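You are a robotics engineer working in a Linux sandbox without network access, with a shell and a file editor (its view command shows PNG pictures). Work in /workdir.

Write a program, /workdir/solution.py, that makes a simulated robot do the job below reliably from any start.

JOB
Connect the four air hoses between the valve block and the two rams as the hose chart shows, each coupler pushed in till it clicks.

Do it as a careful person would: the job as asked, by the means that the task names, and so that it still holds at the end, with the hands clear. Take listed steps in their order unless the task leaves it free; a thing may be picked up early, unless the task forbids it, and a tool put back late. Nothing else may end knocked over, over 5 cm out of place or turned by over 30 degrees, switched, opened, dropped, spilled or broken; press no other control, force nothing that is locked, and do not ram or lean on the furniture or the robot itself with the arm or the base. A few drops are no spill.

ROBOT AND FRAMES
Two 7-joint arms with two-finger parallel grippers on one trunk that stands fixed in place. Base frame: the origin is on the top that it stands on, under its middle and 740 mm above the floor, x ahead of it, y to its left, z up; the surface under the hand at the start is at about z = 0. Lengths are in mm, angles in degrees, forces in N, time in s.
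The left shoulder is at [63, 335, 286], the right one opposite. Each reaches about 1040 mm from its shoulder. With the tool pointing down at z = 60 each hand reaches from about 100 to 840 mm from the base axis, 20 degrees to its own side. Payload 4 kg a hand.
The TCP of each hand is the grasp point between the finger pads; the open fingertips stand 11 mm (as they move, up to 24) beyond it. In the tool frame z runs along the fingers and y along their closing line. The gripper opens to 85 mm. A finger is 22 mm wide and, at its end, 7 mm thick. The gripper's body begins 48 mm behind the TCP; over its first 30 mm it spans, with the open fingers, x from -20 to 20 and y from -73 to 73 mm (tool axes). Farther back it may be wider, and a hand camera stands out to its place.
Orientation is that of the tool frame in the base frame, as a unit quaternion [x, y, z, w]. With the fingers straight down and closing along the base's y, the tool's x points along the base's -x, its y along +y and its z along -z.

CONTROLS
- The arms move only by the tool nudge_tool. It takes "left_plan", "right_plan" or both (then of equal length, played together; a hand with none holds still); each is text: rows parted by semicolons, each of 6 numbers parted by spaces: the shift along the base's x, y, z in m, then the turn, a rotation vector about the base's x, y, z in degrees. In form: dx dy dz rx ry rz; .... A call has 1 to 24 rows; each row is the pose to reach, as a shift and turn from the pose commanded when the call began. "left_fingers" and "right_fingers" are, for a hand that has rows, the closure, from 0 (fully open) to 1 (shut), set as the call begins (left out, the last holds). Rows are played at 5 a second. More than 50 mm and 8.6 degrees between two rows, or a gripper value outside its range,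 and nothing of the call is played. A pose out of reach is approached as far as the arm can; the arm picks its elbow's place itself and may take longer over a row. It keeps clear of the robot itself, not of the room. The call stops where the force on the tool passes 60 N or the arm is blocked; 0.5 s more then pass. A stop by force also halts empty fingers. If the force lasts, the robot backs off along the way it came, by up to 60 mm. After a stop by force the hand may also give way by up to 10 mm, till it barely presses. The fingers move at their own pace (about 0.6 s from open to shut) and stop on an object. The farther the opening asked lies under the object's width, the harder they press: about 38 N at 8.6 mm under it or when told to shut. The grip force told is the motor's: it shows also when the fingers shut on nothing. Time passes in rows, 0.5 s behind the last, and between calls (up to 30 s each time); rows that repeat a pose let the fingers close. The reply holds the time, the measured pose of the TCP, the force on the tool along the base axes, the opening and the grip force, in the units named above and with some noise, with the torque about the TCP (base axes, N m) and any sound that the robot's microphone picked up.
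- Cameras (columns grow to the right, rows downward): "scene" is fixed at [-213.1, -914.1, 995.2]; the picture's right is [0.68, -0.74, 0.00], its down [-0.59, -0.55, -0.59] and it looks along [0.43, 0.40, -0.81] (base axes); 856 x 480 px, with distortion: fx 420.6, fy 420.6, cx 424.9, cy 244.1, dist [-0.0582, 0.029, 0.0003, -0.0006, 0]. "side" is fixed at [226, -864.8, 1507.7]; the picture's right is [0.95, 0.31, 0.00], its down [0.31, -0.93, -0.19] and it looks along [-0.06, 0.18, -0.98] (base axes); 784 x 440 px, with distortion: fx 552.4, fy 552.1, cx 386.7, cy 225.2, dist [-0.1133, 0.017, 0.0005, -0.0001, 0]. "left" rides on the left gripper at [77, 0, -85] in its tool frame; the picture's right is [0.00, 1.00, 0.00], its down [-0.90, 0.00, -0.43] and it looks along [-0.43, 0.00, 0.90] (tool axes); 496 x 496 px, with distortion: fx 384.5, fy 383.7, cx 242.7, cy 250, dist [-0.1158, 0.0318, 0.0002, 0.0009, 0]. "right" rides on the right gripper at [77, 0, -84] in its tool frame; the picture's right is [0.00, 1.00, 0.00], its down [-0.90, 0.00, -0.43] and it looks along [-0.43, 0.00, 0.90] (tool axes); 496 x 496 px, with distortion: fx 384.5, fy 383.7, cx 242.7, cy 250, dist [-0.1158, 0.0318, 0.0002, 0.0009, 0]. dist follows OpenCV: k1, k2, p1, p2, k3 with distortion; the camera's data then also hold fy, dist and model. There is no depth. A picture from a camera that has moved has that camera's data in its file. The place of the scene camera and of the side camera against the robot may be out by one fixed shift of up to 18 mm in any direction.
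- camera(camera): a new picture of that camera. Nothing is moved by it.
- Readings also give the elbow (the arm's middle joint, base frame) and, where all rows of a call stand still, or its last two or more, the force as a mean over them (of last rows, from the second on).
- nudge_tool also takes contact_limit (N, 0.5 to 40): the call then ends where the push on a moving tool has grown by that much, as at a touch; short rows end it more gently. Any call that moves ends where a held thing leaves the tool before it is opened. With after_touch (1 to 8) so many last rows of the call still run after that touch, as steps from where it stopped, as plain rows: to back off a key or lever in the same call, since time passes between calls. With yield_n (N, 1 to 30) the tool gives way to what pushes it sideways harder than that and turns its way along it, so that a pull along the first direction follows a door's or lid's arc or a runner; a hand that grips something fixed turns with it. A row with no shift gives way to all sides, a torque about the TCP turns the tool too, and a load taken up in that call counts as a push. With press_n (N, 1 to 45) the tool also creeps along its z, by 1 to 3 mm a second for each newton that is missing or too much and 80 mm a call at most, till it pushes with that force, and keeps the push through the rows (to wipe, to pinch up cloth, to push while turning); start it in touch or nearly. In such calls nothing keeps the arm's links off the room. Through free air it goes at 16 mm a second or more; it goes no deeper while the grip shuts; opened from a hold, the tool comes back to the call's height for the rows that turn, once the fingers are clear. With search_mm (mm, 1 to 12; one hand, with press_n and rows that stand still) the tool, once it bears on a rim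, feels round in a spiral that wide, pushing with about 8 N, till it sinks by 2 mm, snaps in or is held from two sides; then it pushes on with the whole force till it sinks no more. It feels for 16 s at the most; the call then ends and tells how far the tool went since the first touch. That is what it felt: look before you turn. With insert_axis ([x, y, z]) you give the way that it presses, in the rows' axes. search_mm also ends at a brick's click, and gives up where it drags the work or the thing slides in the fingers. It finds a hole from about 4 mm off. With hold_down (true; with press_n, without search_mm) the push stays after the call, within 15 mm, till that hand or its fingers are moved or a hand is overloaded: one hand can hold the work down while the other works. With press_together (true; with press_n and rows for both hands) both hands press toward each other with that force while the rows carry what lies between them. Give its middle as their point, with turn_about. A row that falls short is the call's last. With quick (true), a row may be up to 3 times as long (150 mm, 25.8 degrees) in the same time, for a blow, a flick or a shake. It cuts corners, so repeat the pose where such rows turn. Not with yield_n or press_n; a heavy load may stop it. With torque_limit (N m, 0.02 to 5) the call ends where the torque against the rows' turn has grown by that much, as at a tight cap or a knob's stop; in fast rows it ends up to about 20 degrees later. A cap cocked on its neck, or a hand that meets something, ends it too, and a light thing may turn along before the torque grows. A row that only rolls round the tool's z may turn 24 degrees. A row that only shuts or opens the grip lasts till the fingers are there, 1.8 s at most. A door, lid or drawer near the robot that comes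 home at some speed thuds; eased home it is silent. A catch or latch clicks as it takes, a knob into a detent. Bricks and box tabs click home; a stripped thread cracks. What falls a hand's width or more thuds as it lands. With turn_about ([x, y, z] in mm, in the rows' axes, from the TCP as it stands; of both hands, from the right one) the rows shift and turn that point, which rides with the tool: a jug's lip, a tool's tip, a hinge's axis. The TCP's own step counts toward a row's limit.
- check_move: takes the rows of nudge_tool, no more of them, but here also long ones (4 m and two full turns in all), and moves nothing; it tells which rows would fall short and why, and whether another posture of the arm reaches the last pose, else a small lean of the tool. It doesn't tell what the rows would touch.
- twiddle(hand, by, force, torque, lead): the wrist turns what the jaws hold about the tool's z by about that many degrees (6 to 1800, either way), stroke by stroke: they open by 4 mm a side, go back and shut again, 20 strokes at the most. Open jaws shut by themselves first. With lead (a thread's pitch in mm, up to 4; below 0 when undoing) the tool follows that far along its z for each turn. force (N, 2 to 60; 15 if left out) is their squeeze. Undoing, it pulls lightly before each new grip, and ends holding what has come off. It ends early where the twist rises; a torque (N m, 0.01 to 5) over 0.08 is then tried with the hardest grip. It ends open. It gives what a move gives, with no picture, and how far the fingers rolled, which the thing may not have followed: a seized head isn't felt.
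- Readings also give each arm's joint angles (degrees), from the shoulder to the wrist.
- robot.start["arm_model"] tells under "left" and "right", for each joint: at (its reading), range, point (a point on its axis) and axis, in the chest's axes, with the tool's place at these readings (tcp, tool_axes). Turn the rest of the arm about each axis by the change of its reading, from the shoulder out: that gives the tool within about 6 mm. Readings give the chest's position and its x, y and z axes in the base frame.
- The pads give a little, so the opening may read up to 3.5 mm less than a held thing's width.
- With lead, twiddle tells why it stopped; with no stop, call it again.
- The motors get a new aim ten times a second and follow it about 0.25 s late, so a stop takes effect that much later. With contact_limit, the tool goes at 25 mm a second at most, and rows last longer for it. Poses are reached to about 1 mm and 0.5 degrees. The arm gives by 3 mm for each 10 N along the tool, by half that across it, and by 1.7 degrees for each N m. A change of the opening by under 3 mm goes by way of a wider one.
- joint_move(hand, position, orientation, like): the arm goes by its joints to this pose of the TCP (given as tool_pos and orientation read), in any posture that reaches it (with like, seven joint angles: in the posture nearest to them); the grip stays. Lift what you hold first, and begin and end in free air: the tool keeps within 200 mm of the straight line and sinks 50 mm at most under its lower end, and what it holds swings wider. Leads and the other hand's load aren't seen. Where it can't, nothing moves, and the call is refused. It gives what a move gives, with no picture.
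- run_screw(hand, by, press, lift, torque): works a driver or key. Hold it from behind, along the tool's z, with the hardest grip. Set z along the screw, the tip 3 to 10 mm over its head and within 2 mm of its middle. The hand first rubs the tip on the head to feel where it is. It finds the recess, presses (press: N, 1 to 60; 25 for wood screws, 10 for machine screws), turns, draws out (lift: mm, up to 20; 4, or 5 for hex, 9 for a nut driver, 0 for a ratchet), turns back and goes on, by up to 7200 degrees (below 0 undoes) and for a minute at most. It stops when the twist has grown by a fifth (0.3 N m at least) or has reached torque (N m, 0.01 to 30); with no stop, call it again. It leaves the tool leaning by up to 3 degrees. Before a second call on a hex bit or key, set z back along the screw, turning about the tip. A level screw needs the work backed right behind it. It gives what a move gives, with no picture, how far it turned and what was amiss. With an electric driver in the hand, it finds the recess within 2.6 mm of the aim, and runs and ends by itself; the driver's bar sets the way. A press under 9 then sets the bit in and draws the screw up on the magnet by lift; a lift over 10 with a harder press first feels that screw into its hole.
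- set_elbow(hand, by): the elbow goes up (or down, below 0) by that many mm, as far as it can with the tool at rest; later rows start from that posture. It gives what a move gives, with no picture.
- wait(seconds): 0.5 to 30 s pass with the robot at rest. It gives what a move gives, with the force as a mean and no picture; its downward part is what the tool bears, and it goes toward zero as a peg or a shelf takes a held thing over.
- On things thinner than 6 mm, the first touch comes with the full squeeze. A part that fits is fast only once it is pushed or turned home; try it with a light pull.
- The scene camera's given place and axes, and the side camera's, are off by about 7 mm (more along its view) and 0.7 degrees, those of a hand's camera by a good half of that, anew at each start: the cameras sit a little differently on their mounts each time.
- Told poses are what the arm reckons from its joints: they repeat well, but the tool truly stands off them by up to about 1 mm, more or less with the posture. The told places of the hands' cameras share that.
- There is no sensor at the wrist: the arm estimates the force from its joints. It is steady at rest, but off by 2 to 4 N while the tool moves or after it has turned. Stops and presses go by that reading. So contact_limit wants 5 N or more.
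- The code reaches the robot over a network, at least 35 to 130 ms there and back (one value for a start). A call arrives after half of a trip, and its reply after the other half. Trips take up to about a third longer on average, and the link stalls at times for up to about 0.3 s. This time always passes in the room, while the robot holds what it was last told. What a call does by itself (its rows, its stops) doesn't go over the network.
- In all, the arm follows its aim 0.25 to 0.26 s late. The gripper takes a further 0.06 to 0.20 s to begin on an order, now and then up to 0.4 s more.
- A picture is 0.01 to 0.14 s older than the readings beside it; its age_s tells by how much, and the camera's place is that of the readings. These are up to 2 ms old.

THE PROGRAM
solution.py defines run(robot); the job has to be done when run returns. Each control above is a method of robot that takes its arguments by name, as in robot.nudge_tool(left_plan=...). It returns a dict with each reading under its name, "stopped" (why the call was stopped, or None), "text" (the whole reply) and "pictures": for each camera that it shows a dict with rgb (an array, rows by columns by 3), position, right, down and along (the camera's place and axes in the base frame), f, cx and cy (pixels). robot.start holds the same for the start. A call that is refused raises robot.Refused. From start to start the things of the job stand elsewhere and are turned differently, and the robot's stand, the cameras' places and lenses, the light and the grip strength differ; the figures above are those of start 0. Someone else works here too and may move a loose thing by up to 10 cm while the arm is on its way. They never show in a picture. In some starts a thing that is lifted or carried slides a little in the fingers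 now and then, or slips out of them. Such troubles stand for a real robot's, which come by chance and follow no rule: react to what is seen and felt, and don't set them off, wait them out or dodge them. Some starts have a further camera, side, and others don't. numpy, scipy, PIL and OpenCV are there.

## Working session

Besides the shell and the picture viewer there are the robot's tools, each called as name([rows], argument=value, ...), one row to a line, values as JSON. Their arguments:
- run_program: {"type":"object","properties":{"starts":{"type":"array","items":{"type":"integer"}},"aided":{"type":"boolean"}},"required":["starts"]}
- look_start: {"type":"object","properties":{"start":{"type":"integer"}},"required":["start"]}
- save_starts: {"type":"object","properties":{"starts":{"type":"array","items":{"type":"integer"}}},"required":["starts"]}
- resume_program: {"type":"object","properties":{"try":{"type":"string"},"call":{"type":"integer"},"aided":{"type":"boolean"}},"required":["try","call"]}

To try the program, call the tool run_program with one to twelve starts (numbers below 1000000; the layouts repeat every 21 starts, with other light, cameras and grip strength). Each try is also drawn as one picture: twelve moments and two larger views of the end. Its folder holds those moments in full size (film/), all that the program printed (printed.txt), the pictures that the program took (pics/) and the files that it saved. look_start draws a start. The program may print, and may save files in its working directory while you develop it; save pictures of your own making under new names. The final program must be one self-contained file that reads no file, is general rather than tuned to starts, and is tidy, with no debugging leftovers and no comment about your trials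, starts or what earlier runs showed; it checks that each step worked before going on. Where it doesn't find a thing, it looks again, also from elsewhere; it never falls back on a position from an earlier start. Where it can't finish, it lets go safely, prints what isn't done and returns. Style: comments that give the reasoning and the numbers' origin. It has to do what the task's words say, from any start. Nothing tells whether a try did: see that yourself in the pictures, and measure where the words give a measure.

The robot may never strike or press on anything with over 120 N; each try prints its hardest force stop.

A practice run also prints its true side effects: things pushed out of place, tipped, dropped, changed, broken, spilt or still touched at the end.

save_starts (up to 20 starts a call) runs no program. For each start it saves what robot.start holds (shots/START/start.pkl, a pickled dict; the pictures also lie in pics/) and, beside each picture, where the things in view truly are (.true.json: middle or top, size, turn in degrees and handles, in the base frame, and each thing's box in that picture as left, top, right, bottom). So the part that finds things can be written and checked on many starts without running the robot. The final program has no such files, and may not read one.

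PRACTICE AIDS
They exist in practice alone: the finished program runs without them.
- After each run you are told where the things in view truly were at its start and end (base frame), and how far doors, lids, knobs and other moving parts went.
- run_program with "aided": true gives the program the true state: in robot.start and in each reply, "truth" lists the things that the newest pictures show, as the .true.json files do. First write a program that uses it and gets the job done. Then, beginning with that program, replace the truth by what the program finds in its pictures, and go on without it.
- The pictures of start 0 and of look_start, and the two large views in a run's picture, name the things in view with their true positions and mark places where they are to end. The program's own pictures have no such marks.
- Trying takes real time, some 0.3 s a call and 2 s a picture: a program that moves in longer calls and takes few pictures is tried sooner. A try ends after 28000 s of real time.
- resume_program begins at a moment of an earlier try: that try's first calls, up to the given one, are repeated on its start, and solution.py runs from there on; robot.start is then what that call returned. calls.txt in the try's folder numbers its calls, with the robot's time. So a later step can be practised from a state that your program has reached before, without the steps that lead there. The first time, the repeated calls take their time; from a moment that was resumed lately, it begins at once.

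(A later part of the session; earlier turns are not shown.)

```bash
cd /workdir; cat src/30_ports.py src/35_couplers.py
```

```text
# ------------------------------------------------------------------ ports and chart, exactly

def port_places(module):
    return module.world(np.c_[np.zeros(8), PORT_Y, np.full(8, PORT_Z)])


def see_port(view, module, port, reach):
    """The pixel of a free port's hole, sought within `reach` mm of where it should be, or None.

    Seen square on, a port is a black hole of 7 mm in a brass hexagon of 19 mm.
    """
    centre = port_places(module)[port]
    sight = unit(view.place - centre)
    if -sight @ module.axes[:, 0] < 0.3 or not view.inside(view.project(centre), 14):
        return None
    step = 0.4
    ticks = np.arange(-round((reach + 15) / step), round((reach + 15) / step) + 1) * step
    left, up = np.meshgrid(ticks, ticks)
    points = centre + left[..., None] * module.axes[:, 1] + up[..., None] * UP
    logs = np.log(view.sample(view.rgb, points) + 15)
    red, warm = logs[..., 0], logs[..., 0] - logs[..., 2]
    radius = np.hypot(*np.meshgrid(*[np.arange(-35, 36) * step] * 2))

    def ring(image, inner, outer):
        kernel = (ramp(radius, inner - 0.3, inner + 0.3) * ramp(-radius, -outer - 0.3, -outer + 0.3)).astype(np.float32)
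        return cv2.filter2D(image, -1, kernel / kernel.sum())

    hole = ring(red, 4.6, 8.0) - ring(red, -1, 2.8)
    brass = ring(warm, 5.0, 8.5) - ring(warm, 11.5, 13.5)
    score = np.where(np.hypot(left, up) <= reach, np.minimum(hole, 1.6 * brass), -1)
    row, column = np.unravel_index(score.argmax(), score.shape)
    if score[row, column] < 0.4:
        return None
    # The hole's own edge gives the centre, whatever the brass happens to mirror.
    window = np.hypot(left - left[row, column], up - up[row, column])
    dark, light = np.percentile(red[window < 3], 25), np.percentile(red[(window > 4.6) & (window < 8)], 20)
    weight = ramp(-red, -(0.35 * dark + 0.65 * light), -(0.65 * dark + 0.35 * light) + 1e-3) * (window < 5.2)
    if light < dark + 0.25 or not 18 < weight.sum() * step ** 2 < 62:
        return None
    return view.project((points * weight[..., None]).sum((0, 1)) / weight.sum())


def fit_module(views, sightings, module):
    """The module's frame and the hand camera's mounting error that explain the ports' pixels.

    sightings are (index of the view, port, pixel).  Also gives each sighting's miss in pixels.
    """
    def misses(x):
        places = port_places(Frame(*x[:3]))
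        pixels = [view.corrected(x[3:]).project(places) for view in views]
        return np.array([pixels[index][port] - pixel for index, port, pixel in sightings])

    # The camera's given place is good to about 4 mm and 0.4 degrees, a sighting to 0.7 pixels.
    fit = least_squares(lambda x: np.r_[misses(x).ravel() / 0.7, x[3:6] / 4, x[6:] / 0.4],
                        np.r_[module.origin[:2], module.yaw, np.zeros(6)], loss="soft_l1", f_scale=1.5)
    return Frame(*fit.x[:3]), fit.x[3:], np.linalg.norm(misses(fit.x), axis=1)


def read_chart(view, module):
    """For each colour its two ports, the left one first, or None if the chart is not shown whole.

    The chart draws the ports in a row as they are on the module, and each hose as a line from one
    to another, so the order of the lines' eight ends is the order of the ports.
    """
    left, up = np.meshgrid(np.arange(330, -331, -1.0), np.arange(0, 300, 1.0))
    sheet = module.world(on_chart(left, up))
    ends = []
    for colour in COLOURS:
        # Of all that is painted in this colour, the line's level stretch is the lowest long thing.
        level = ndimage.binary_opening(view.sample(view.maps[colour], sheet) > 0.4, np.ones((1, 25)))
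        pieces = [columns for _, columns in ndimage.find_objects(ndimage.label(level)[0])
                  if columns.stop - columns.start > 40]
        if not pieces:
            return None
        ends += [(left[0, pieces[0]].max() - 3, colour), (left[0, pieces[0]].min() + 3, colour)]
    ends.sort(reverse=True)
    places = np.array([place for place, _ in ends])
    if np.abs(np.polyval(np.polyfit(CHART_PORTS, places, 1), CHART_PORTS) - places).max() > 10:
        return None
    pairs = {colour: tuple(port for port, end in enumerate(ends) if end[1] == colour) for colour in COLOURS}
    # Every hose has to join one port of the valve block to one of a ram.
    return pairs if all(sum(2 <= port <= 5 for port in pair) == 1 for pair in pairs.values()) else None


# ------------------------------------------------------------------ couplers

# A coupler, measured in close pictures, as (place along its axis, radius) from the point where it
# is gripped, the middle of its coloured sleeve.  Seated, its collar lies on the port.
SLEEVE = ((-15, 5), (-9, 8), (10, 8))
COLLAR = ((10, 8), (19, 8))
NIPPLE = ((19, 3.5), (30, 3.5), (32, 2))
RADIUS, SEATED, TIP = 8.0, 19.0, 32.0


def grid_of(*ticks):
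    return np.array(list(itertools.product(*ticks)), float)


def coupler_score(view, colour, poses):
    """How well a picture shows a coupler at each pose: the weakest of its marks counts most."""
    own, brass = view.maps[colour], view.maps["brass"]

    def seen(image, along, across):
        values = view.sample(image, around(poses, grid_of(along, across, [0])))
        return values.reshape(len(poses), len(along), len(across))

    marks = np.array([
        seen(own, (-7, -2, 3, 8), (-5.5, 0, 5.5)).mean((1, 2)),                     # the sleeve
        1 - seen(own, (-7, 0, 7), (-12, 12)).mean((1, 2)),                          # nothing beside it
        1 - seen(own, (-19, -23), (-8, 8)).mean((1, 2)),                            # a neck behind it
        seen(own, (-19, -26, -33, -40, -47), (-5, -2.5, 0, 2.5, 5)).max(2).mean(1),  # the hose goes on
        ramp(seen(brass, (13, 16, 23, 27), (-2.5, 0, 2.5)).mean((1, 2)), 0, 0.7),   # brass before it
        1 - seen(own, (14, 17, 37, 43), (-3, 3)).mean((1, 2))])                     # and no plastic
    whole = view.inside(view.project(around(poses, grid_of((-22, TIP), (-8, 8), [0])))).all(1)
    return whole * (marks.min(0) + 2 * marks.mean(0)) / 3


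def spot_couplers(view, colour, height=RADIUS):
    """(score, pose) of the couplers of a colour in a picture, taken to lie level at this height."""
    own = view.maps[colour]
    scale = view.lens[0, 0] / (view.place[2] - height)
    # Blurred by 4 mm a hose keeps 0.62 of its colour and a sleeve 0.95; boards survive far more blur.
    thick, broad = (cv2.GaussianBlur(own, (0, 0), blur * scale) for blur in (4, 14))
    patches, count = ndimage.label((thick > 0.74) & (broad < 0.7))
    found = []
    for pixel in ndimage.center_of_mass(patches > 0, patches, range(1, count + 1)):
        poses = grid_of((-6, -3, 0, 3, 6), (-6, -3, 0, 3, 6), [0], range(0, 360, 12), [0], [0])
        poses[:, :3] += view.at_height(np.array([pixel[::-1]]), height)
        best = poses[coupler_score(view, colour, poses).argmax()]
        poses = best + grid_of(np.arange(-3, 4), np.arange(-3, 4), [0], np.arange(-9, 10, 3), [0], [0])
        scores = coupler_score(view, colour, poses)
        if scores.max() > 0.75:
            found.append((float(scores.max()), poses[scores > scores.max() - 0.01].mean(0)))
    return found


def coverage(view, pose, profile, pixels, softness):
    """How much of each pixel a turned part of a coupler covers."""
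    angles = np.radians(np.arange(0, 360, 20))
    rims = [(along, radius * np.cos(a), radius * np.sin(a)) for along, radius in profile for a in angles]
    outline = view.project(around(pose, rims))
    hull = outline[cv2.convexHull(outline.astype(np.float32), returnPoints=False)[:, 0]]
    normals = unit((np.roll(hull, -1, 0) - hull)[:, ::-1] * [1, -1])
    outside = (pixels @ normals.T - (hull * normals).sum(1)).max(1)
    return ramp(-outside, -softness, softness)


def fit_coupler(views, colour, guess, spreads):
    """The coupler's pose that best explains the pictures, and the mean misfit (0 to 1) that is left.

    spreads tell how well x, y, z, yaw and pitch of the guess are known.
    """
    window = grid_of(np.arange(-16, 38, 0.7), np.arange(-12.6, 12.7, 0.7), [0])

    def misfits(x, samples, softness):
        pose, parts = np.r_[x, 0], []
        for view, pixels, own, brass in samples:
            sleeve, collar, nipple = (coverage(view, pose, part, pixels, softness) for part in (SLEEVE, COLLAR, NIPPLE))
            metal = np.maximum(collar, nipple)
            if (view.place - pose[:3]) @ axes_of(pose)[:, 0] > COLLAR[0][0]:  # seen from the front
                sleeve = sleeve * (1 - metal)
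            else:
                metal = metal * (1 - sleeve)
            # Brass mirrors dark things too, so its outline counts for less than the plastic's.
            parts += [(sleeve - own)[window[:, 0] < 19], 0.4 * (metal - brass * (1 - own))[window[:, 0] > 4]]
        return np.concatenate(parts)

    def residuals(x, samples, softness):
        return np.r_[misfits(x, samples, softness), (x - guess[:5]) / spreads]

    x = np.array(guess[:5], float)
    for softness in (5.0, 1.5):  # pixels; the blurred round widens the basin
        samples = []
        for view in views:
            pixels = view.project(around(np.r_[x, 0], window))
            own, brass = (sample(cv2.GaussianBlur(view.maps[name], (0, 0), softness / 2), pixels)
                          for name in (colour, "brass"))
            samples.append((view, pixels, own, brass))
        x = least_squares(residuals, x, lambda x, *more: approx_fprime(x, residuals, 0.1, *more), args=(samples, softness),
                          x_scale=[1, 1, 1, 3, 3], max_nfev=15, ftol=1e-4).x
    return np.r_[x, 0], float(np.abs(misfits(x, samples, softness)).mean())


def measure_coupler(views, colour, guess):
    """The pose of the coupler nearest to a guess, from two close pictures; None if they do not show one."""
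    sights = []
    for view in views:
        poses = [pose for _, pose in spot_couplers(view, colour, guess[2])]
        sights += sorted(poses, key=lambda pose: np.linalg.norm(pose[:2] - guess[:2]))[:1]
    if len(sights) < 2 or np.linalg.norm(sights[0][:2] - sights[1][:2]) > 30:
        return None
    # It may lie on other hoses: its height is where the two lines of sight come closest.
    heights = np.arange(RADIUS, 70.0)[:, None]
    a, b = (view.place + (sight[:3] - view.place) * (heights - view.place[2]) / (sight[2] - view.place[2])
            for view, sight in zip(views, sights))
    best = (np.linalg.norm(a - b, axis=1) + 0.08 * heights[:, 0]).argmin()
    pose, misfit = fit_coupler(views, colour, np.r_[(a[best] + b[best]) / 2, sights[0][3:]], [8, 8, 3, 10, 2])
    if pose[2] < RADIUS + 2.5:  # on the table, which is known better than the pictures tell
        pose, misfit = fit_coupler(views, colour, np.r_[pose[:2], RADIUS, pose[3], 0, 0], [8, 8, 0.02, 10, 0.05])
    return pose if misfit < 0.25 else None
```

```bash
cd /workdir; cat src/40_kin.py src/50_arm.py
```

```text
# ------------------------------------------------------------------ the arm's postures

# A hand pose is (x, y, z, yaw, pitch, roll).  x, y, z is the grip point, where the axis of a held
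# coupler runs between the pads: the nearly shut fingertips stand 23.5 mm beyond the TCP, and a
# coupler of 8 mm radius lies on the table, so it is held by their last 7 mm.  yaw is the way the
# coupler points and the hand camera looks; pitch > 0 points the fingers that way too; roll turns
# the hand about the coupler.
GRIP_DEPTH = 17.0
FINGERS_DOWN = np.diag([-1.0, 1.0, -1.0])
CAMERA_PLACE = np.array([77.0, 0.0, -85.0])  # tool axes

# Balls (x, y, z, radius; tool axes) that cover the nearly shut gripper, its camera and the wrist,
# as seen from the other hand.
HAND_BALLS = np.array(
    [[0, side * y, z, r] for side in (1, -1)
     for y, z, r in ((16, 10, 11), (20, -12, 14), (28, -32, 16), (40, -55, 20), (49, -76, 21))]
    + [[0, 0, -68, 20], [-41, 0, -106, 24], [78, 0, -103, 27], [60, 25, -153, 24], [60, -25, -153, 24]]
    + [[0, 0, z, r] for z, r in ((-118, 40), (-155, 40), (-195, 40), (-235, 42), (-275, 46))], float)
LINK_RADIUS = 50.0
# The trunk's post and its leaning pole (two ends and a radius each), from the pictures.
POST = [((0, 0, 0), (0, 0, 120), 48), ((20, 0, 120), (-110, 0, 120), 32), ((-20, 0, 130), (-420, 0, 900), 25)]


def tool_axes(poses):
    return axes_of(poses) @ FINGERS_DOWN


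def tool_place(poses):
    return np.asarray(poses, float)[..., :3] - GRIP_DEPTH * tool_axes(poses)[..., 2]


def pose_of(place, axes):
    return pose_from(place + GRIP_DEPTH * axes[:, 2], axes @ FINGERS_DOWN)


def backed_off(pose, distance):
    """The pose drawn back along the fingers."""
    return np.r_[pose[:3] - distance * tool_axes(pose)[:, 2], pose[3:]]


def view_pose(target, distance, yaw, tilt, roll=0.0):
    """The pose whose camera sees a target from a distance, looking `tilt` ahead of straight down."""
    sight = 16.0  # degrees off the fingers' direction: the middle of what the fingers leave free
    axes = tool_axes([0, 0, 0, yaw, tilt - sight, roll])
    camera = target - distance * axes @ [-np.sin(np.radians(sight)), 0, np.cos(np.radians(sight))]
    return pose_of(camera - axes @ CAMERA_PLACE, axes)


def densify(waypoints):
    """Poses at most 25 mm and 7 degrees apart along a path, and which of them are its waypoints."""
    poses, marks = [np.asarray(waypoints[0], float)], [0]
    for goal in np.asarray(waypoints[1:], float):
        step = goal - poses[-1]
        count = int(np.ceil(max(np.linalg.norm(step[:3]) / 25, np.abs(step[3:]).max() / 7, 1)))
        poses.extend(np.linspace(poses[-1], goal, count + 1)[1:])
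        marks.append(len(poses) - 1)
    return np.array(poses), marks


def spin(axis, angles):
    """Rotation matrices about y (axis 1) or z (axis 2) for an array of angles."""
    cos, sin = np.cos(np.radians(angles)), np.sin(np.radians(angles))
    i, j = (axis + 1) % 3, (axis + 2) % 3
    matrices = np.zeros(np.shape(angles) + (3, 3))
    matrices[..., axis, axis] = 1
    matrices[..., i, i] = matrices[..., j, j] = cos
    matrices[..., i, j], matrices[..., j, i] = -sin, sin
    return matrices


def zyz_angles(matrices):
    """Both triples of joint angles with which a roll-pitch-roll joint makes these rotations."""
    first = np.degrees(np.stack([np.arctan2(matrices[..., 1, 2], matrices[..., 0, 2]),
                                 np.arccos(np.clip(matrices[..., 2, 2], -1, 1)),
                                 np.arctan2(matrices[..., 2, 1], -matrices[..., 2, 0])], -1))
    return first, wrap(first * [1, -1, 1] + [180, 0, 180])


def segment_distance(points, a, b):
    a, b = np.asarray(a, float), np.asarray(b, float)
    along = ((points - a) * (b - a)).sum(-1) / ((b - a) ** 2).sum(-1)
    return np.linalg.norm(points - a - np.clip(along, 0, 1)[..., None] * (b - a), axis=-1)


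def box_distance(points, boxes):
    outside = np.maximum(boxes[:, 0] - points[..., None, :], points[..., None, :] - boxes[:, 1])
    return np.linalg.norm(np.maximum(outside, 0), axis=-1).min(-1)


Run = collections.namedtuple("Run", "cost poses postures marks")  # marks: which poses are the waypoints


class Body:
    """An arm as shoulder, elbow and wrist, and what it has to keep clear of.

    The real joints are offset by up to 13 mm, which is left out: the postures found here only
    tell joint_move which of its own to take.
    """

    SWIVELS = np.radians(np.arange(-84, 85, 6))  # of the elbow, from straight up

    def __init__(self, start, hand):
        model = start["arm_model"][hand]
        points, axes, now = (np.array(model[key], float) for key in ("point", "axis", "at"))
        chest = np.array(start["chest position"], float)
        self.shoulder = np.r_[points[0, :2], points[1, 2]] @ np.array(start["chest axes"]) + chest
        self.upper, self.fore = np.linalg.norm(points[3] - points[1]), np.linalg.norm(points[5] - points[3])
        self.wrist = np.linalg.norm(np.array(model["tcp"]) - points[5])
        # The two arms count their rolling joints in opposite senses.
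        links = [UP, points[3] - points[1], points[5] - points[3], np.array(model["tcp"]) - points[5]]
        self.signs = np.ones(7)
        self.signs[::2] = [np.sign(axis @ link) for axis, link in zip(axes[::2], links)]
        self.limits = np.array(model["range"], float)
        self.limits += np.array([[7, -7]] * 3 + [[22, -3]] + [[7, -7]] * 3)  # room for the left-out offsets
        self.column = (self.shoulder * [1, 1, 0], self.shoulder, LINK_RADIUS)
        self.module = None
        self.rods = list(POST)

    def chain(self, joints):
        """Elbow, wrist, TCP and tool axes of postures."""
        a = np.moveaxis(np.asarray(joints, float) * self.signs, -1, 0)
        upper = spin(2, a[0]) @ spin(1, a[1]) @ spin(2, a[2])
        fore = upper @ spin(1, a[3])
        tool = fore @ spin(2, a[4]) @ spin(1, a[5]) @ spin(2, a[6] + 180)
        elbow = self.shoulder + self.upper * upper[..., 2]
        wrist = elbow + self.fore * fore[..., 2]
        return elbow, wrist, wrist + self.wrist * tool[..., 2], tool

    def as_rods(self, joints):
        """This arm as an obstacle for the other one."""
        elbow, wrist, place, _ = self.chain(joints)
        return [self.column, (self.shoulder, elbow, LINK_RADIUS + 15), (elbow, wrist, LINK_RADIUS + 15), (wrist, place, 110)]

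    def room_around(self, centres, radii, spare):
        """How far balls stay from all that is fixed; the module may be neared up to `spare`."""
        room = np.min([segment_distance(centres, a, b) - r for a, b, r in self.rods], 0) - 15
        if self.module is None:
            return (np.minimum(room, centres[..., 2] - 375) - radii).min(-1)
        local = self.module.local(centres)
        x, y, z = np.moveaxis(local, -1, 0)
        # The chart stands 70 mm or more behind the port face and up to 100 mm aside; a wall is behind it.
        over_sheet = (62 - x) * np.cos(CHART_LEAN) + (z - CHART_FOOT[1]) * np.sin(CHART_LEAN)
        chart = np.max([62 - x, over_sheet, np.abs(y) - 310, z - 365], 0) - 10 - spare
        # Beyond the hoses' area stand other things, none of them higher than the chart.
        unknown = np.maximum(np.minimum(680 - np.abs(y), x + 560), z - 365)
        module = box_distance(local, MODULE_BOXES) - spare
        return (np.min([room, chart, 320 - x, unknown, module], 0) - radii).min(-1)

    def hand_room(self, place, tool, spare):
        centres = place[..., None, :] + HAND_BALLS[:, :3] @ np.swapaxes(tool, -1, -2)
        column = segment_distance(centres, *self.column[:2]) - LINK_RADIUS - 15
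        return np.minimum(self.room_around(centres, HAND_BALLS[:, 3], spare), (column - HAND_BALLS[:, 3]).min(-1))

    def arm_room(self, elbow, wrist, place, tool):
        fractions = np.array([[0.0], [0.33], [0.66], [1.0]])
        links = np.concatenate([elbow[..., None, :] + fractions * (end - elbow)[..., None, :]
                                for end in (wrist, (self.shoulder + elbow) / 2)], -2)
        hand = place[..., None, :] + HAND_BALLS[:, :3] @ np.swapaxes(tool, -1, -2)
        own = segment_distance(hand, self.shoulder, elbow[..., None, :]) - HAND_BALLS[:, 3] - LINK_RADIUS - 12
        room = np.minimum(self.room_around(links, LINK_RADIUS, 20), links[..., 2].min(-1) - 190)
        return np.minimum(room, own.min(-1))

    def reachable(self, poses, spare=1.0):
        """A quick first test of poses: the wrist within the elbow's range, the hand clear."""
        tool, place = tool_axes(poses), tool_place(poses)
        span = np.linalg.norm(place - self.wrist * tool[..., 2] - self.shoulder, axis=-1)
        far, near = np.sqrt(self.upper ** 2 + self.fore ** 2
                            + 2 * self.upper * self.fore * np.cos(np.radians(self.limits[3])))
        return (span > near) & (span < far) & (self.hand_room(place, tool, spare) > 0)

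    def postures(self, poses):
        """For each pose all postures (elbow swivels x shoulder and wrist branches) and their strain."""
        tool, place = tool_axes(poses), tool_place(poses)
        wrist = place - self.wrist * tool[..., 2]
        span = np.linalg.norm(wrist - self.shoulder, axis=-1)[:, None, None]
        line = (wrist - self.shoulder)[:, None] / span
        high = unit(UP - line * line[..., 2:])
        out = np.cos(self.SWIVELS)[:, None] * high + np.sin(self.SWIVELS)[:, None] * np.cross(line, high)
        along = (span ** 2 + self.upper ** 2 - self.fore ** 2) / (2 * span)
        elbow = self.shoulder + along * line + np.sqrt(np.maximum(self.upper ** 2 - along ** 2, 1)) * out
        z, fore = unit(elbow - self.shoulder), unit(wrist[:, None] - elbow)
        y = unit(np.cross(z, fore))
        upper = np.stack([np.cross(y, z), y, z], -1)
        bend = np.degrees(np.arccos(np.clip((z * fore).sum(-1), -1, 1)))
        rest = np.swapaxes(upper @ spin(1, bend), -1, -2) @ tool[:, None] @ spin(2, 180.0)
        joints = np.concatenate([np.concatenate([shoulder, bend[..., None], hand], -1)
                                 for shoulder in zyz_angles(upper) for hand in zyz_angles(rest)], 1) * self.signs
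        room = self.arm_room(*np.broadcast_arrays(elbow, wrist[:, None], place[:, None]), tool[:, None])
        slack = np.minimum(joints - self.limits[:, 0], self.limits[:, 1] - joints)
        # Straight moves near a joint's end or with a straight wrist make the robot swing its elbow.
        strain = (np.tile(self.SWIVELS ** 2 + ramp(-room, -40, 0) ** 2, 4)
                  + (ramp(-slack[..., [0, 2, 4, 6]], -25, 0) ** 2).sum(-1)
                  + 3 * ramp(-np.abs(joints[..., 5]), -22, -8) ** 2)
        return joints, np.where((slack.min(-1) > 0) & (np.tile(room, 4) > 0), strain, np.inf)

    def can_take(self, poses):
        """For each pose, whether some posture takes it."""
        poses = np.asarray(poses, float)
        able = self.reachable(poses)
        if able.any():
            able[able] = np.isfinite(self.postures(poses[able])[1]).any(1)
        return able

    def plan(self, waypoints, joints_now, from_here=False, spare=1.0):
        """The least strained run of postures along a path (dynamic programming).

        Gives a Run or None.  With from_here it has to begin at the present posture; else the way
        to its beginning only adds to the cost.
        """
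        poses, marks = densify(waypoints)
        if not self.reachable(poses[1:] if from_here else poses, spare).all():
            return None
        joints, strain = self.postures(poses)
        if from_here:
            joints[0], strain[0] = joints_now, np.r_[0.0, np.full(strain.shape[1] - 1, np.inf)]
        states = [np.flatnonzero(np.isfinite(row)) for row in strain]
        if min(map(len, states)) == 0:
            return None
        cost = strain[0, states[0]] + np.abs(joints[0, states[0]] - joints_now).sum(-1) / 40
        parents = []
        for k in range(1, len(poses)):
            step = np.abs(joints[k, states[k], None] - joints[k - 1, states[k - 1]])
            total = np.where(step.max(-1) < 28, cost + (step ** 2).sum(-1) / 900, np.inf)
            parents.append(total.argmin(1))
            cost = total.min(1) + strain[k, states[k]] * (1.0 if k in marks else 0.15)
            if not np.isfinite(cost).any():
                return None
        chosen = [int(cost.argmin())]
        for parent in reversed(parents):
            chosen.insert(0, parent[chosen[0]])
        return Run(float(cost.min()), poses, np.array([joints[k, states[k][i]] for k, i in enumerate(chosen)]), marks)

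    def sweep_is_free(self, a, b):
        """Whether the empty hand can go straight through joint space from one posture to the other."""
        run = np.linspace(a, b, int(np.abs(b - a).max() / 4) + 3)
        elbow, wrist, place, tool = self.chain(run)
        # Keep 25 mm from the module and above the hoses' bows, except as close as the ends are.
        room = np.min([self.hand_room(place, tool, 25.0), self.arm_room(elbow, wrist, place, tool),
                       place[:, 2] - 105], 0)
        fraction = np.linspace(0, 1, len(run))
        allowed = np.minimum(room[0], 0) * ramp(-fraction, -0.4, -0.1) + np.minimum(room[-1], 0) * ramp(fraction, 0.6, 0.9)
        return bool((room >= allowed - 1).all())

    def route(self, a, b):
        """Postures to pass on a free way from a to b, b included; None if none is found."""
        if self.sweep_is_free(a, b):
            return [b]
        random = np.random.default_rng(0)
        for count, spread in ((1, 12), (1, 30), (2, 25), (2, 45), (3, 45)):
            fractions = np.sort(random.uniform(0.1, 0.9, (150, count, 1)), 1)
            # Leaning the shoulder back and opening the elbow lifts the hand, which is what mostly helps.
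            detours = random.normal([0, -0.6, 0, -0.6, 0, 0, 0], [1, 0.7, 0.7, 0.7, 0.4, 0.6, 0.3], (150, count, 7))
            vias = np.clip(a + fractions * (b - a) + spread * detours, *self.limits.T)
            ways = sorted(([a, *via, b] for via in vias), key=lambda way: np.abs(np.diff(way, axis=0)).max(1).sum())
            for way in ways:
                if all(self.sweep_is_free(p, q) for p, q in zip(way, way[1:])):
                    return way[1:]
        return None

    def strays(self, a, b, poses=None):
        """How far (mm, degrees) the tool leaves these poses, or else its straight line, on a joint move."""
        _, _, place, tool = self.chain(np.linspace(a, b, 12 if poses is None else len(poses)))
        if poses is None:
            sink = min(place[0, 2], place[-1, 2]) - place[:, 2].min()
            return max(segment_distance(place, place[0], place[-1] + 1e-3).max(), 4 * sink), 0.0
        turn = Rotation.from_matrix(tool @ np.swapaxes(tool_axes(poses), -1, -2)).magnitude()
        return np.linalg.norm(place - tool_place(poses), axis=1)[1:].max(), np.degrees(turn[1:].max())


# ------------------------------------------------------------------ driving an arm

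class Setback(Exception):
    """A step did not work; the job goes on from a fresh look."""


class Arm:
    """One arm of the robot: its moves, its readings and its camera."""

    def __init__(self, robot, hand):
        self.robot, self.hand = robot, hand
        self.body = Body(robot.start, hand)
        self.camera_error = np.zeros(6)
        self.heard = ""
        self.take(robot.start)
        self.aim = self.pose

    def take(self, reply):
        def read(name):
            return np.array(reply[f"{self.hand}_{name}"], float)

        self.pose = pose_of(read("tool_pos"), Rotation.from_quat(read("orientation")).as_matrix())
        self.joints, self.force, self.width = read("joint angles"), read("contact_force"), float(read("width"))
        self.stopped = reply["stopped"]
        self.heard += " ".join(line for line in reply["text"].splitlines() if line.startswith("heard"))
        if self.stopped:
            self.aim = self.pose  # a stop makes the measured pose the commanded one

    def look(self, calibrated=True):
        view = View(self.robot.camera(camera=self.hand)["pictures"][self.hand])
        return view.corrected(self.camera_error) if calibrated else view

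    def line(self, goal, speed=200.0, opening=None, rest=0, **options):
        """Move straight to a pose at a speed (mm/s) and stay there for `rest` rows."""
        if opening is not None:
            options[f"{self.hand}_fingers"] = float(1 - opening / 85)
        while True:
            shift = tool_place(goal) - tool_place(self.aim)
            turn = Rotation.from_matrix(tool_axes(goal) @ tool_axes(self.aim).T).as_rotvec(degrees=True)
            count = int(np.ceil(max(np.linalg.norm(shift) / (speed / 5), np.linalg.norm(turn) / 7, 1)))
            fractions = np.minimum(np.arange(1, count + rest + 1) / count, 1)[:24]
            rows = fractions[:, None] * np.r_[shift / 1000, turn]
            self.aim = pose_of(tool_place(self.aim) + fractions[-1] * shift,
                               Rotation.from_rotvec(rows[-1, 3:], degrees=True).as_matrix() @ tool_axes(self.aim))
            plan = "; ".join(" ".join(f"{value:.5f}" for value in row) for row in rows)
            self.take(self.robot.nudge_tool(**{f"{self.hand}_plan": plan}, **options))
            if self.stopped or fractions[-1] == 1:
                return not self.stopped

    def set_fingers(self, opening):
        # Four rows and the pause after them outlast the gripper's delay and its stroke.
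        self.line(self.aim, opening=opening, rest=3)

    def swing(self, joints, pose=None):
        """One joint move to a posture, ending exactly at `pose` if that is given."""
        if pose is None:
            pose = pose_of(*self.body.chain(joints)[2:])
        try:
            reply = self.robot.joint_move(hand=self.hand, position=tool_place(pose).tolist(), like=joints.tolist(),
                                          orientation=Rotation.from_matrix(tool_axes(pose)).as_quat().tolist())
        except self.robot.Refused as refusal:
            raise Setback(f"a move was refused ({refusal})") from None
        self.aim = np.array(pose, float)
        self.take(reply)
        if self.stopped:
            raise Setback(f"a move was stopped ({self.stopped})")

    def travel(self, joints, pose=None):
        """Take the empty hand through free air to a posture."""
        way = self.body.route(self.joints, joints)
        if way is None:
            raise Setback("no free way was found")
        here = self.joints
        while way:
            # joint_move refuses a swing of 200 mm from the straight line or a dip of 50 mm.
            if self.body.strays(here, way[0])[0] > 150:
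                way.insert(0, (here + way[0]) / 2)
            else:
                here = way.pop(0)
                self.swing(here, None if way else pose)

    def visit(self, choices, like=None):
        """Go to one of these poses, the earlier and the nearer the better; False if none can be taken."""
        choices = np.asarray(choices, float)
        choices = choices[self.body.reachable(choices, spare=25.0)]
        runs = (self.body.plan([pose], self.joints if like is None else like) for pose in choices)
        runs = list(itertools.islice(filter(None, runs), 8))
        if runs:
            run = runs[np.argmin([run.cost + 0.3 * rank for rank, run in enumerate(runs)])]
            self.travel(run.postures[0], run.poses[0])
        return bool(runs)

    def follow(self, poses, postures):
        """Go along planned postures in as few joint moves as keep near the path."""
        at = 0
        while at < len(poses) - 1:
            goal = at + 1
            while goal < len(poses) - 1:
                off, turn = self.body.strays(postures[at], postures[goal + 1], poses[at:goal + 2])
                # High up, there is nothing to touch.
                if off > 12 + 28 * ramp(poses[at:goal + 2, 2].min(), 120, 300) or turn > 12:
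                    break
                goal += 1
            self.swing(postures[goal], poses[goal])
            at = goal
```

```bash
cd /workdir; cat src/60_plan.py
```

```text
# ------------------------------------------------------------------ planning a coupler's way

OPENING = 27.0       # 5.5 mm on either side of a coupler, and still clear of the next port's one
HOVER = 85.0         # from here the camera sees a coupler whole, and the fingers clear the hoses' bows
LENGTHS = {"blue": 367.0, "green": 426.0, "orange": 387.0, "yellow": 387.0}  # between the couplers' middles
BEND = 75.0          # how far before its port a hose turns aside; 68 mm of its length are then used up

Loose = collections.namedtuple("Loose", "colour pose")
# port is None in a plan that only shifts a coupler to a better place.
Plan = collections.namedtuple("Plan", "cost port roll held run")


def grip_on(coupler, pitch, roll):
    """The hand's pose for taking a coupler."""
    pose = np.r_[coupler[:4], coupler[4] + pitch, roll]
    # Pitched, the pads hold by their lower corners, which belong on the sleeve.
    pose[:3] += 8 * np.sin(np.radians(max(pitch, 0))) * heading(coupler[3])
    # The fingertips' corners stay 1 mm above what the coupler lies on.
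    corners = around(pose, grid_of((-11, 11), (-OPENING / 2 - 7, OPENING / 2 + 7), [-6.3]))
    return backed_off(pose, max(coupler[2] - RADIUS + 1 - corners[:, 2].min(), 0) / axes_of(pose)[2, 2])


def relative(pose, base):
    return pose_from((pose[:3] - base[:3]) @ axes_of(base), axes_of(base).T @ axes_of(pose))


def with_yaw(pose, yaw):
    """The same pose with its yaw counted in the same turn as this one."""
    return np.r_[pose[:3], yaw + wrap(pose[3] - yaw), pose[4:]]


def gap_to(hoses, but=None):
    """A function that gives the level distance of points from the hoses of all colours but one."""
    tree = cKDTree(np.vstack([points[:, :2] for name, points in hoses.items() if name != but] + [[[1e4, 1e4]]]))
    return lambda points: tree.query(np.asarray(points)[..., :2])[0]


class Planner:
    """Chooses how to grip a coupler, where to take it, and by which way.  Costs only rank the choices."""

    def __init__(self, body, module, pairs):
        self.body, self.module, self.pairs = body, module, pairs

    def at_port(self, port, held, roll, short=0.0, high=0.0):
        """The hand's pose that puts a coupler, held thus, `short` before its seat and `high` above it."""
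        axes = axes_of([0, 0, 0, self.module.yaw, 0, roll]) @ axes_of(np.r_[held[:5], 0]).T
        return pose_from(self.module.world([-SEATED - short, PORT_Y[port], PORT_Z + high]) - axes @ held[:3], axes)

    def approach(self, port, held, roll):
        """Poses for the look before the port, for the aim, for the push and for leaving."""
        seat = self.at_port(port, held, roll)
        return [self.at_port(port, held, roll, 34, 60), self.at_port(port, held, roll, 22), seat, backed_off(seat, 70)]

    def partner(self, colour, port):
        return sum(self.pairs[colour]) - port

    def grips(self, coupler, pitches=(0, 7, -5, 14, 22, 30)):
        """(cost, pose) of the grips that the arm can take.

        The pitch stays the same at the port, where the module leaves no room for less than -5.
        Rolled by over 9 degrees, the pads would not reach below the coupler's middle.
        """
        options = [(abs(pitch) / 5 + roll ** 2 / 13, grip_on(coupler, pitch, roll))
                   for pitch in pitches for roll in (0, 5, -5, 9, -9)]
        able = self.body.can_take([backed_off(pose, lift) for lift in (0, HOVER) for _, pose in options])
        return sorted(itertools.compress(options, able.reshape(2, -1).all(0)), key=lambda option: option[0])

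    def rolls(self, port, held):
        """(cost, roll) for the port; near the arm's own column the hand has to lean aside."""
        rolls = np.array([0, 9, -9, 17, -17, 25, -25, 33, -33, 41, -41])
        able = self.body.can_take([pose for roll in rolls for pose in self.approach(port, held, roll)])
        return [(abs(roll) / 12, roll) for roll in rolls[able.reshape(len(rolls), -1).all(1)][:3]]

    def layings(self, colour, port, hoses):
        """(cost, yaw) for laying a hose toward its first port, by how well its free end can then be taken."""
        side = np.sign(PORT_Y[self.partner(colour, port)] - PORT_Y[port])
        bend, gap = self.module.world([-BEND, PORT_Y[port], RADIUS]), gap_to(hoses, but=colour)
        angles = np.arange(25, 80, 10)  # from straight out; at under 45 the end would near the table's edge
        yaws = self.module.yaw - side * angles
        trouble = []
        for yaw in yaws:
            line = bend - np.linspace(0.3, 1, 8)[:, None] * (LENGTHS[colour] - 68) * heading(yaw)
            grips = self.grips(np.r_[line[-1], yaw + 180, 0, 0], (0, -5, 14))
            post = min(segment_distance(line, a, b).min() - r for a, b, r in [*self.body.rods, self.body.column])
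            trouble.append((grips[0][0] if grips else 20) + 25 * ramp(-post, -40, -10) + 6 * ramp(-gap(line[-1]), -70, -20))
        # A springy hose straightens a little after it is laid.
        return [(np.dot(trouble[k - 2:k + 1], [0.15, 0.35, 0.5]) + abs(angles[k] - 60) / 15, yaws[k])
                for k in range(2, len(angles))]

    def hanging_ways(self, hover, ready, colour, port, yaw):
        """Ways for a hose's first end: up till the hose hangs free, round, and down along a line."""
        height, pitch = LENGTHS[colour] - 20, ready[4]
        x, y, _ = self.module.local(hover[:3])
        top = self.module.world([min(x, -110), y, height])
        out = (top - self.body.shoulder) * [1, 1, 0]
        top = top - unit(out) * max(np.linalg.norm(out) - 500, 0)  # the arm reaches less far up there
        bend = self.module.world([-BEND, PORT_Y[port], 0])
        for turn in wrap(yaw - hover[3]) + np.array([0, 360, -360]):
            if abs(turn) > 290:
                continue
            end = with_yaw(ready, hover[3] + turn)
            # The free end hangs 150 mm behind the hand; this slope keeps the hose from curling under.
            down = [np.r_[bend - run * heading(yaw) + (height - drop) * UP, hover[3] + turn, pitch, 0]
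                    for run, drop in ((230, 0), (140, 70), (60, 160))]
            rise, across = np.r_[top, hover[3], pitch, 0], np.r_[down[0][:3], hover[3], pitch, 0]
            for cost, start in ((0, [rise, across]), (1, [rise])):
                yield cost + abs(turn) / 90, [*start, *down, end]
                yield cost + abs(turn) / 90 + 1, [*start, *down[:2], np.r_[down[2][:5], end[5]], end]
                yield cost + abs(turn) / 90 + 2, [*start, *down[:2], np.r_[bend[:2], 220, end[3:]], end]

    def bowing_ways(self, hover, ready, colour, port):
        """Ways for the second end: low, and turning so that the hose makes a plain bow between the ports."""
        side = np.sign(PORT_Y[port] - PORT_Y[self.partner(colour, port)])
        natural = -side * 180 - wrap(hover[3] - self.module.yaw - 180)
        for cost, turn in ((0, natural), (15, natural + side * 360)):
            end = with_yaw(ready, hover[3] + turn)
            middle = hover + [0.45, 0.45, 0.5, 0.6, 0.5, 0.5] * (end - hover)
            middle[:3] += 30 * side * self.module.axes[:, 1]
            yield cost, [middle, end]
            for more, lift in ((1, 60), (2, 120)):  # higher up the hand can pass nearer to its shoulder
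                yield cost + more, [middle + np.r_[lift * UP, 0, 0, 0], end]
                yield cost + more + 1, [pose + np.r_[lift * UP, 0, 0, 0] for pose in (middle, end)] + [end]

    def connections(self, loose, ports, hoses):
        """(cost, port, roll, held, waypoints) of the ways that plug a coupler in."""
        layings = {port: self.layings(loose.colour, port, hoses) for port in ports if len(ports) == 2}
        for grip_cost, grip in self.grips(loose.pose)[:8]:
            held, hover = relative(loose.pose, grip), backed_off(grip, HOVER)
            for port in ports:
                for roll_cost, roll in self.rolls(port, held):
                    ready, *rest = self.approach(port, held, roll)
                    ways = self.bowing_ways(hover, ready, loose.colour, port) if len(ports) == 1 else [
                        (cost + more, way) for cost, yaw in layings[port]
                        for more, way in self.hanging_ways(hover, ready, loose.colour, port, yaw)]
                    for cost, way in ways:
                        way = [hover, grip, hover, *way, *(with_yaw(pose, way[-1][3]) for pose in rest)]
                        yield grip_cost + roll_cost + cost, port, roll, held, way

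    def shifts(self, loose, ports, hoses):
        """The same for the ways that draw an awkward coupler to a place where it is easily taken."""
        here, yaw = loose.pose[:3], loose.pose[3]
        places = self.module.world(grid_of(range(-270, -100, 30), range(-450, 451, 30), [RADIUS]))
        moves = places - here
        distance = np.linalg.norm(moves, axis=1)
        if len(ports) == 1:  # the end can only swing about its port
            out = places - self.module.world([-BEND, PORT_Y[self.partner(loose.colour, ports[0])], 0])
            costs = np.abs(np.linalg.norm(out, axis=1) - (LENGTHS[loose.colour] - 85)) / 3
        else:  # pulled, the hose follows; pushed, it would buckle
            out = 150 * heading(yaw) + moves * (moves @ heading(yaw) > 0)[:, None]
            costs = np.maximum(-moves @ heading(yaw), 0) / 25
        goals = np.c_[places, yaw + wrap(np.degrees(np.arctan2(out[:, 1], out[:, 0])) - yaw), np.zeros((len(places), 2))]
        costs += distance / 70 + 8 * ramp(-gap_to(hoses, but=loose.colour)(places), -60, -20) + 99 * (distance < 50)
        goals, costs = goals[np.argsort(costs)[:60]], np.sort(costs)[:60]
        inward = np.c_[unit((self.body.shoulder - goals[:, :3]) * [1, 1, 0]), np.zeros((len(goals), 3))]
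        easy = self.body.can_take(goals + 45 * inward) & self.body.can_take(goals - 45 * inward)
        for grip_cost, grip in self.grips(loose.pose, (0, 10, -10, 20, -20, 30, -30, -40))[:6]:
            held, hover = relative(loose.pose, grip), backed_off(grip, HOVER)
            for cost, goal in zip(costs[easy][:6], goals[easy]):
                down = grip_on(goal, grip[4] - loose.pose[4], 0) + np.r_[4 * UP, 0, 0, 0]
                above = backed_off(down, HOVER)
                for more, lift in ((0, 0), (1, 110)):
                    middle = (hover + above) / 2 + np.r_[lift * UP, 0, 0, 0]
                    yield 16 + grip_cost / 2 + cost + more, None, 0, held, [hover, grip, hover, middle, above, down, down, above]

    def plan(self, loose, ports, hoses, joints, here=None):
        """The best Plan for a loose coupler whose hose has these ports free, or None.

        Its waypoints are: start, hover, grip, hover, the way ..., and the four of the approach.
        """
        plans = []
        for kind in (self.connections, self.shifts):
            found = []
            for cost, port, roll, held, way in sorted(kind(loose, ports, hoses), key=lambda option: option[0])[:250]:
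                if len(found) == 4 or any(plan.cost < cost for plan in plans + found):
                    break
                start = way[0] if here is None else with_yaw(here, way[0][3])
                run = self.body.plan([start, *way], joints, from_here=here is not None)
                if run is not None:
                    found.append(Plan(cost + run.cost / 4, port, roll, held, run))
            plans += found
        return min(plans, key=lambda plan: plan.cost, default=None)
```

```bash
cd /workdir; cat src/70_job.py
```

```text
# ------------------------------------------------------------------ the job

SAFE_HEIGHT = 420.0  # the chart, the tallest thing on the table, ends at 365
# What the fingers sweep beside a coupler as they come down and shut, in the frame of the hand's pose.
FINGER_SPACE = grid_of(np.arange(-12, 13, 3), np.r_[-22:-11:2, 12:23:2], (-4, 2, 10, 20, 32))


class Job:
    def __init__(self, robot):
        self.robot = robot
        self.arms = [Arm(robot, hand) for hand in ("left", "right")]
        self.arm = self.module = self.pairs = self.planner = None
        self.plugged = set()
        self.failures = []  # couplers at which something went wrong

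    # -------------------------------------------------------------- getting to know the place

    def take_arm(self, place):
        """Choose the arm that is nearer to a place, and fold the other one away on its own side."""
        self.arm, idle = sorted(self.arms, key=lambda arm: np.linalg.norm(arm.body.shoulder - place))
        idle.body.rods = POST + self.arm.body.as_rods(self.arm.joints)
        spot = (idle.body.shoulder * [1, 1, 0] + 290 * heading(20 * np.sign(idle.body.shoulder[1]))
                + (SAFE_HEIGHT + 30) * UP)
        if np.linalg.norm(idle.pose[:3] - spot) > 20 and not idle.visit(
                [np.r_[spot, yaw, 0, 0] for yaw in range(0, 360, 45)]):
            raise Setback("the idle arm could not be parked")
        self.arm.body.rods = POST + idle.body.as_rods(idle.joints)

    def look_at(self, module, target, distances, tilts, turns=(0, 25, -25), calibrated=True):
        """A hand picture of a point in the module's frame, the first choices preferred; None if out of reach."""
        choices = [view_pose(module.world(target), distance, module.yaw + turn, tilt, roll)
                   for roll in (0, 18, -18) for turn in turns for distance in distances for tilt in tilts]
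        return self.arm.look(calibrated) if self.arm.visit(choices) else None

    def confirm_module(self, guess):
        """Look down on a guess.  It is the module if it looks so and the chart behind it can be read."""
        self.take_arm(guess.origin)
        module = None
        for left in (0, -90, 90):
            view = self.look_at(module or guess, [80, left, 140], (540, 480), (24, 14))
            if view is None:
                continue
            if module is None:
                score, module = find_module(view, open_fingers(view), guess.origin, 200)
                print("module", score, module and (module.origin, module.yaw))  # dbg
                if score < 0.6:
                    return False
            self.pairs = read_chart(view, module)
            if self.pairs is not None:
                self.module = self.arm.body.module = module
                return True
        return False

    def find_the_module(self):
        for arm in self.arms:
            arm.line(np.r_[arm.pose[:2], max(arm.pose[2], SAFE_HEIGHT), arm.pose[3:]], opening=85)
        fixed = [name for name in ("scene", "side") if name in self.robot.start["pictures"]]
        pictures = self.robot.start["pictures"]
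        for _ in range(3):
            guesses = [guess for name in fixed for guess in module_guesses(View(pictures[name]))]
            for _, guess in sorted(guesses, key=lambda guess: -guess[0])[:4]:
                with contextlib.suppress(Setback):
                    if self.confirm_module(guess):
                        return
            # The arms stand elsewhere now, and hide other things.
            pictures = {name: self.robot.camera(camera=name)["pictures"][name] for name in fixed}
        raise Setback("the module and its chart were not found")

    def measure_ports(self):
        """Sight the ports from several sides; that gives the module's place and the camera's error."""
        views = []
        for distances in ((230, 280), (300, 340), (200, 250)):
            for left, turn, tilt in ((-190, 30, 35), (-60, -35, 30), (0, 0, 40), (60, 35, 45), (190, -30, 35)):
                view = self.look_at(self.module, [0, left, PORT_Z], distances, (tilt, tilt - 10),
                                    (turn, turn + 15, turn - 15), calibrated=False)
                views += [view] if view else []
            module, error = self.module, np.zeros(6)
            for reach in (18, 5):
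                sightings = [(index, port, see_port(view.corrected(error), module, port, reach))
                             for index, view in enumerate(views) for port in range(8)]
                sightings = [sighting for sighting in sightings if sighting[2] is not None]
                module, error, misses = fit_module(views, sightings, module)
            print(module.origin, module.yaw, error, [(i, k, round(float(m), 1)) for (i, k, _), m in zip(sightings, misses)])  # dbg
            good = [port for (_, port, _), miss in zip(sightings, misses) if miss < 1.5]
            if len(good) >= 12 and len(set(good)) >= 7:
                self.module = self.arm.body.module = module
                self.arm.camera_error = error
                self.planner = Planner(self.arm.body, module, self.pairs)
                return
        raise Setback("the ports could not be measured")

    # -------------------------------------------------------------- the hoses on the table

    def free_ports(self, colour):
        return [port for port in self.pairs[colour] if port not in self.plugged]

    def seat_of(self, port):
        return np.r_[self.module.world([-SEATED, PORT_Y[port], PORT_Z]), self.module.yaw, 0, 0]

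    def keep_hoses(self, view):
        """Blank the module and the chart out of a picture's colour maps."""
        pixels = np.indices(view.rgb.shape[:2]).transpose(1, 2, 0)[..., ::-1]
        x, y, _ = np.moveaxis(self.module.local(view.at_height(pixels, 0)), -1, 0)
        other = ndimage.binary_dilation(module_silhouette(view, self.module)) | (x > 90) | (np.abs(y) > 680)
        view.maps = {name: image * ~other for name, image in view.maps.items()}
        return view

    def survey(self):
        """The loose couplers, and for each colour the points of the table that its hose covers."""
        # After a setback the viewpoints differ, so that the arm's column hides other places.
        shift = [(0, 0), (-70, 60), (50, -60)][len(self.failures) % 3]
        lefts = sorted((330, 0, -330), reverse=self.module.local(self.arm.pose[:3])[1] > 0)
        views = [self.look_at(self.module, [-150 + shift[0], left + shift[1], 0], (520, 450), (0, 12), (0, 35, -35, 70, -70))
                 for left in lefts]
        views = [self.keep_hoses(view) for view in views if view]
        couplers, hoses = [], {}
        for colour in COLOURS:
            hoses[colour] = np.vstack([view.at_height(np.argwhere(view.maps[colour] > 0.6)[:, ::-1], 4.0) for view in views])
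            # The more nearly a coupler is seen from above, the less its unknown height matters.
            found = [(score - np.linalg.norm(pose[:2] - view.place[:2]) / 3000, pose)
                     for view in views for score, pose in spot_couplers(view, colour)
                     if all(np.linalg.norm(view.project(pose[:3]) - view.project(self.seat_of(port)[:3])) > 14
                            for port in self.plugged)]
            ends = []
            for _, pose in sorted(found, key=lambda sight: -sight[0]):
                if all(np.linalg.norm(pose[:2] - end[:2]) > 25 or abs(wrap(pose[3] - end[3])) > 120
                       and np.linalg.norm(pose[:2] - end[:2]) > 14 for end in ends):
                    ends.append(pose)
            couplers += [Loose(colour, pose) for pose in ends[:len(self.free_ports(colour))]]
        return couplers, hoses

    def choose(self, couplers, hoses):
        """The coupler to take next and its plan, or None."""
        gap = gap_to(hoses)
        ranked = []
        for loose in couplers:
            crowded = np.mean(gap(around(loose.pose, FINGER_SPACE * [1, 1.15, 0])) < 1.5)
            failed = sum(other.colour == loose.colour and np.linalg.norm(other.pose[:2] - loose.pose[:2]) < 30
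                         for other in self.failures)
            # A begun hose is finished first.  Then come those near the ports, before bows lie over them.
            order = 8 * len(self.free_ports(loose.colour)) - np.median(self.module.local(hoses[loose.colour])[:, 0]) / 40
            plan = self.planner.plan(loose, self.free_ports(loose.colour), hoses, self.arm.joints) if failed < 2 else None
            print("  ", loose.colour, self.module.local(loose.pose[:3]), round(wrap(loose.pose[3] - self.module.yaw)), f"crowded {crowded:.2f} order {order:.1f}", plan and (round(plan.cost, 1), plan.port, plan.roll, plan.held))  # dbg
            if plan is not None:
                ranked.append((order + plan.cost + 15 * failed + 25 * ramp(crowded, 0.02, 0.1), loose, plan))
        return min(ranked, key=lambda entry: entry[0])[1:] if ranked else None

    # -------------------------------------------------------------- one coupler

    def line_up(self, loose, plan, hoses):
        """Measure a coupler from above and from the hover pose, and plan again from there."""
        arm = self.arm
        for _ in range(3):
            hover, posture = plan.run.poses[0], plan.run.postures[0]
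            choices = [view_pose(loose.pose[:3], distance, hover[3] + turn, tilt, roll) for distance in (240, 300)
                       for tilt, roll in ((0, 0), (6, 0), (15, 18), (15, -18), (42, 0)) for turn in (0, 30, -30)]
            if not arm.visit(choices, like=posture):
                raise Setback("it cannot be looked at")
            views = [self.keep_hoses(arm.look())]
            arm.travel(posture, hover)
            views.append(self.keep_hoses(arm.look()))
            pose = measure_coupler(views, loose.colour, loose.pose)
            print("measured", pose, "guess", loose.pose)  # dbg
            if pose is None:
                raise Setback("it is not where it was seen")
            moved = np.linalg.norm(pose[:2] - loose.pose[:2]) > 25
            loose = Loose(loose.colour, pose)
            ports = self.free_ports(loose.colour)
            plan = None if moved else self.planner.plan(loose, ports, hoses, arm.joints, here=arm.pose)
            if plan is not None:
                space = around(plan.run.poses[plan.run.marks[2]], FINGER_SPACE)
                # A hose is in the fingers' way only where both pictures show it.
                taken = np.max([np.min([view.sample(view.maps[name], space) for view in views], 0)
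                                for name in (*COLOURS, "brass")], 0) > 0.5
                print("taken", taken.sum(), plan.port, plan.roll, plan.held)  # dbg
                if taken.sum() > 4:
                    raise Setback("another hose lies in the fingers' way")
                return plan
            plan = self.planner.plan(loose, ports, hoses, arm.joints)
            if plan is None:
                break
        raise Setback("it cannot be reached")

    def check_hold(self):
        if self.arm.stopped or not 12.5 < self.arm.width < 17.5:  # the pads give, so 16 mm reads less
            raise Setback("the coupler is not in the fingers")

    def pick_up(self, plan):
        arm = self.arm
        hover, grip = plan.run.poses[plan.run.marks[1:3]]
        arm.line(hover, opening=OPENING, rest=2)
        arm.line(backed_off(grip, 20))
        arm.line(grip, contact_limit=10)
        if np.linalg.norm(arm.pose[:3] - grip[:3]) > 2.5:
            raise Setback("the fingers did not get down beside it")
        arm.set_fingers(0)
        self.check_hold()
        arm.line(hover, speed=100)
        self.check_hold()

    def carry(self, plan):
        span = slice(plan.run.marks[3], plan.run.marks[-4] + 1)
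        self.arm.follow(plan.run.poses[span], plan.run.postures[span])
        self.check_hold()

    def put_down(self, plan):
        self.arm.line(plan.run.poses[plan.run.marks[-2]], contact_limit=10)
        self.arm.set_fingers(OPENING)
        self.arm.line(backed_off(self.arm.aim, HOVER), speed=100)

    def see_hold(self, colour, held):
        """How the coupler sits in the fingers now; it may have slid or tipped on the way."""
        view = self.arm.look().seen_from(self.arm.pose)
        # The pads fix its side and its yaw.  One picture hardly tells depth from a slide, so depth is trusted.
        pose, misfit = fit_coupler([view], colour, held, [3, 0.05, 0.15, 0.3, 2])
        print("held", held, "->", pose, misfit)  # dbg
        if misfit > 0.3:
            raise Setback("the coupler is not seen in the fingers")
        return pose

    def push_home(self, plan, held):
        """Push the coupler into its port till it clicks, and try it with a light pull."""
        arm, inward = self.arm, self.module.axes[:, 0]

        def before_seat(short):
            return self.planner.at_port(plan.port, held, plan.roll, short)

        arm.line(before_seat(22), speed=80)
        arm.heard = ""
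        # The catch takes at about 12 N, and the arm gives 1 mm for each 2 N.
        arm.line(before_seat(-9), contact_limit=25)
        if "snap" not in arm.heard:
            arm.line(before_seat(18), speed=60)
            self.check_hold()
            arm.line(arm.aim, rest=1, press_n=20, search_mm=6, insert_axis=inward.tolist())
        arm.line(before_seat(6), speed=40, rest=2)
        self.check_hold()
        behind = (arm.pose[:3] - arm.aim[:3]) @ inward
        print("pull", behind, arm.force @ inward, arm.heard)  # dbg
        if behind < 2:
            raise Setback("it did not click in")
        arm.line(before_seat(0))
        self.plugged.add(plan.port)
        arm.set_fingers(OPENING)
        arm.line(backed_off(arm.aim, 70), speed=100)

    def let_go(self):
        """Leave whatever state a setback found the hand in, with nothing held and the hand clear."""
        arm = self.arm
        if 3 < arm.width < 22 and arm.aim[2] > 20:
            x, y, z = self.module.local(arm.aim[:3])
            if x > -75:
                arm.line(np.r_[self.module.world([-75, y, z]), arm.aim[3:]], speed=60)
            arm.line(np.r_[arm.aim[:2], 40, arm.aim[3:]], speed=120)
            arm.line(np.r_[arm.aim[:2], 20, arm.aim[3:]], contact_limit=10)
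        arm.set_fingers(OPENING)
        if arm.aim[2] < HOVER:
            arm.line(backed_off(arm.aim, 70), speed=100)

    def connect_one(self):
        self.arm.line(self.arm.aim, opening=85)
        couplers, hoses = self.survey()
        choice = self.choose(couplers, hoses)
        if choice is None:
            self.failures.append(Loose(None, np.zeros(6)))
            raise Setback("no coupler can be taken")
        loose, plan = choice
        try:
            plan = self.line_up(loose, plan, hoses)
            self.pick_up(plan)
            self.carry(plan)
            if plan.port is None:
                self.put_down(plan)
                self.failures.append(loose)
            else:
                self.push_home(plan, self.see_hold(loose.colour, plan.held))
                print(f"{loose.colour} hose: connected to {PORT_NAMES[plan.port]}")
        except Setback as setback:
            self.failures.append(loose)
            self.let_go()
            raise Setback(f"{loose.colour} coupler: {setback}") from None


def run(robot):
    job = Job(robot)
    job.find_the_module()
    job.measure_ports()
    while len(job.plugged) < 8 and len(job.failures) < 6:
        try:
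            job.connect_one()
        except Setback as setback:
            print(setback)
```

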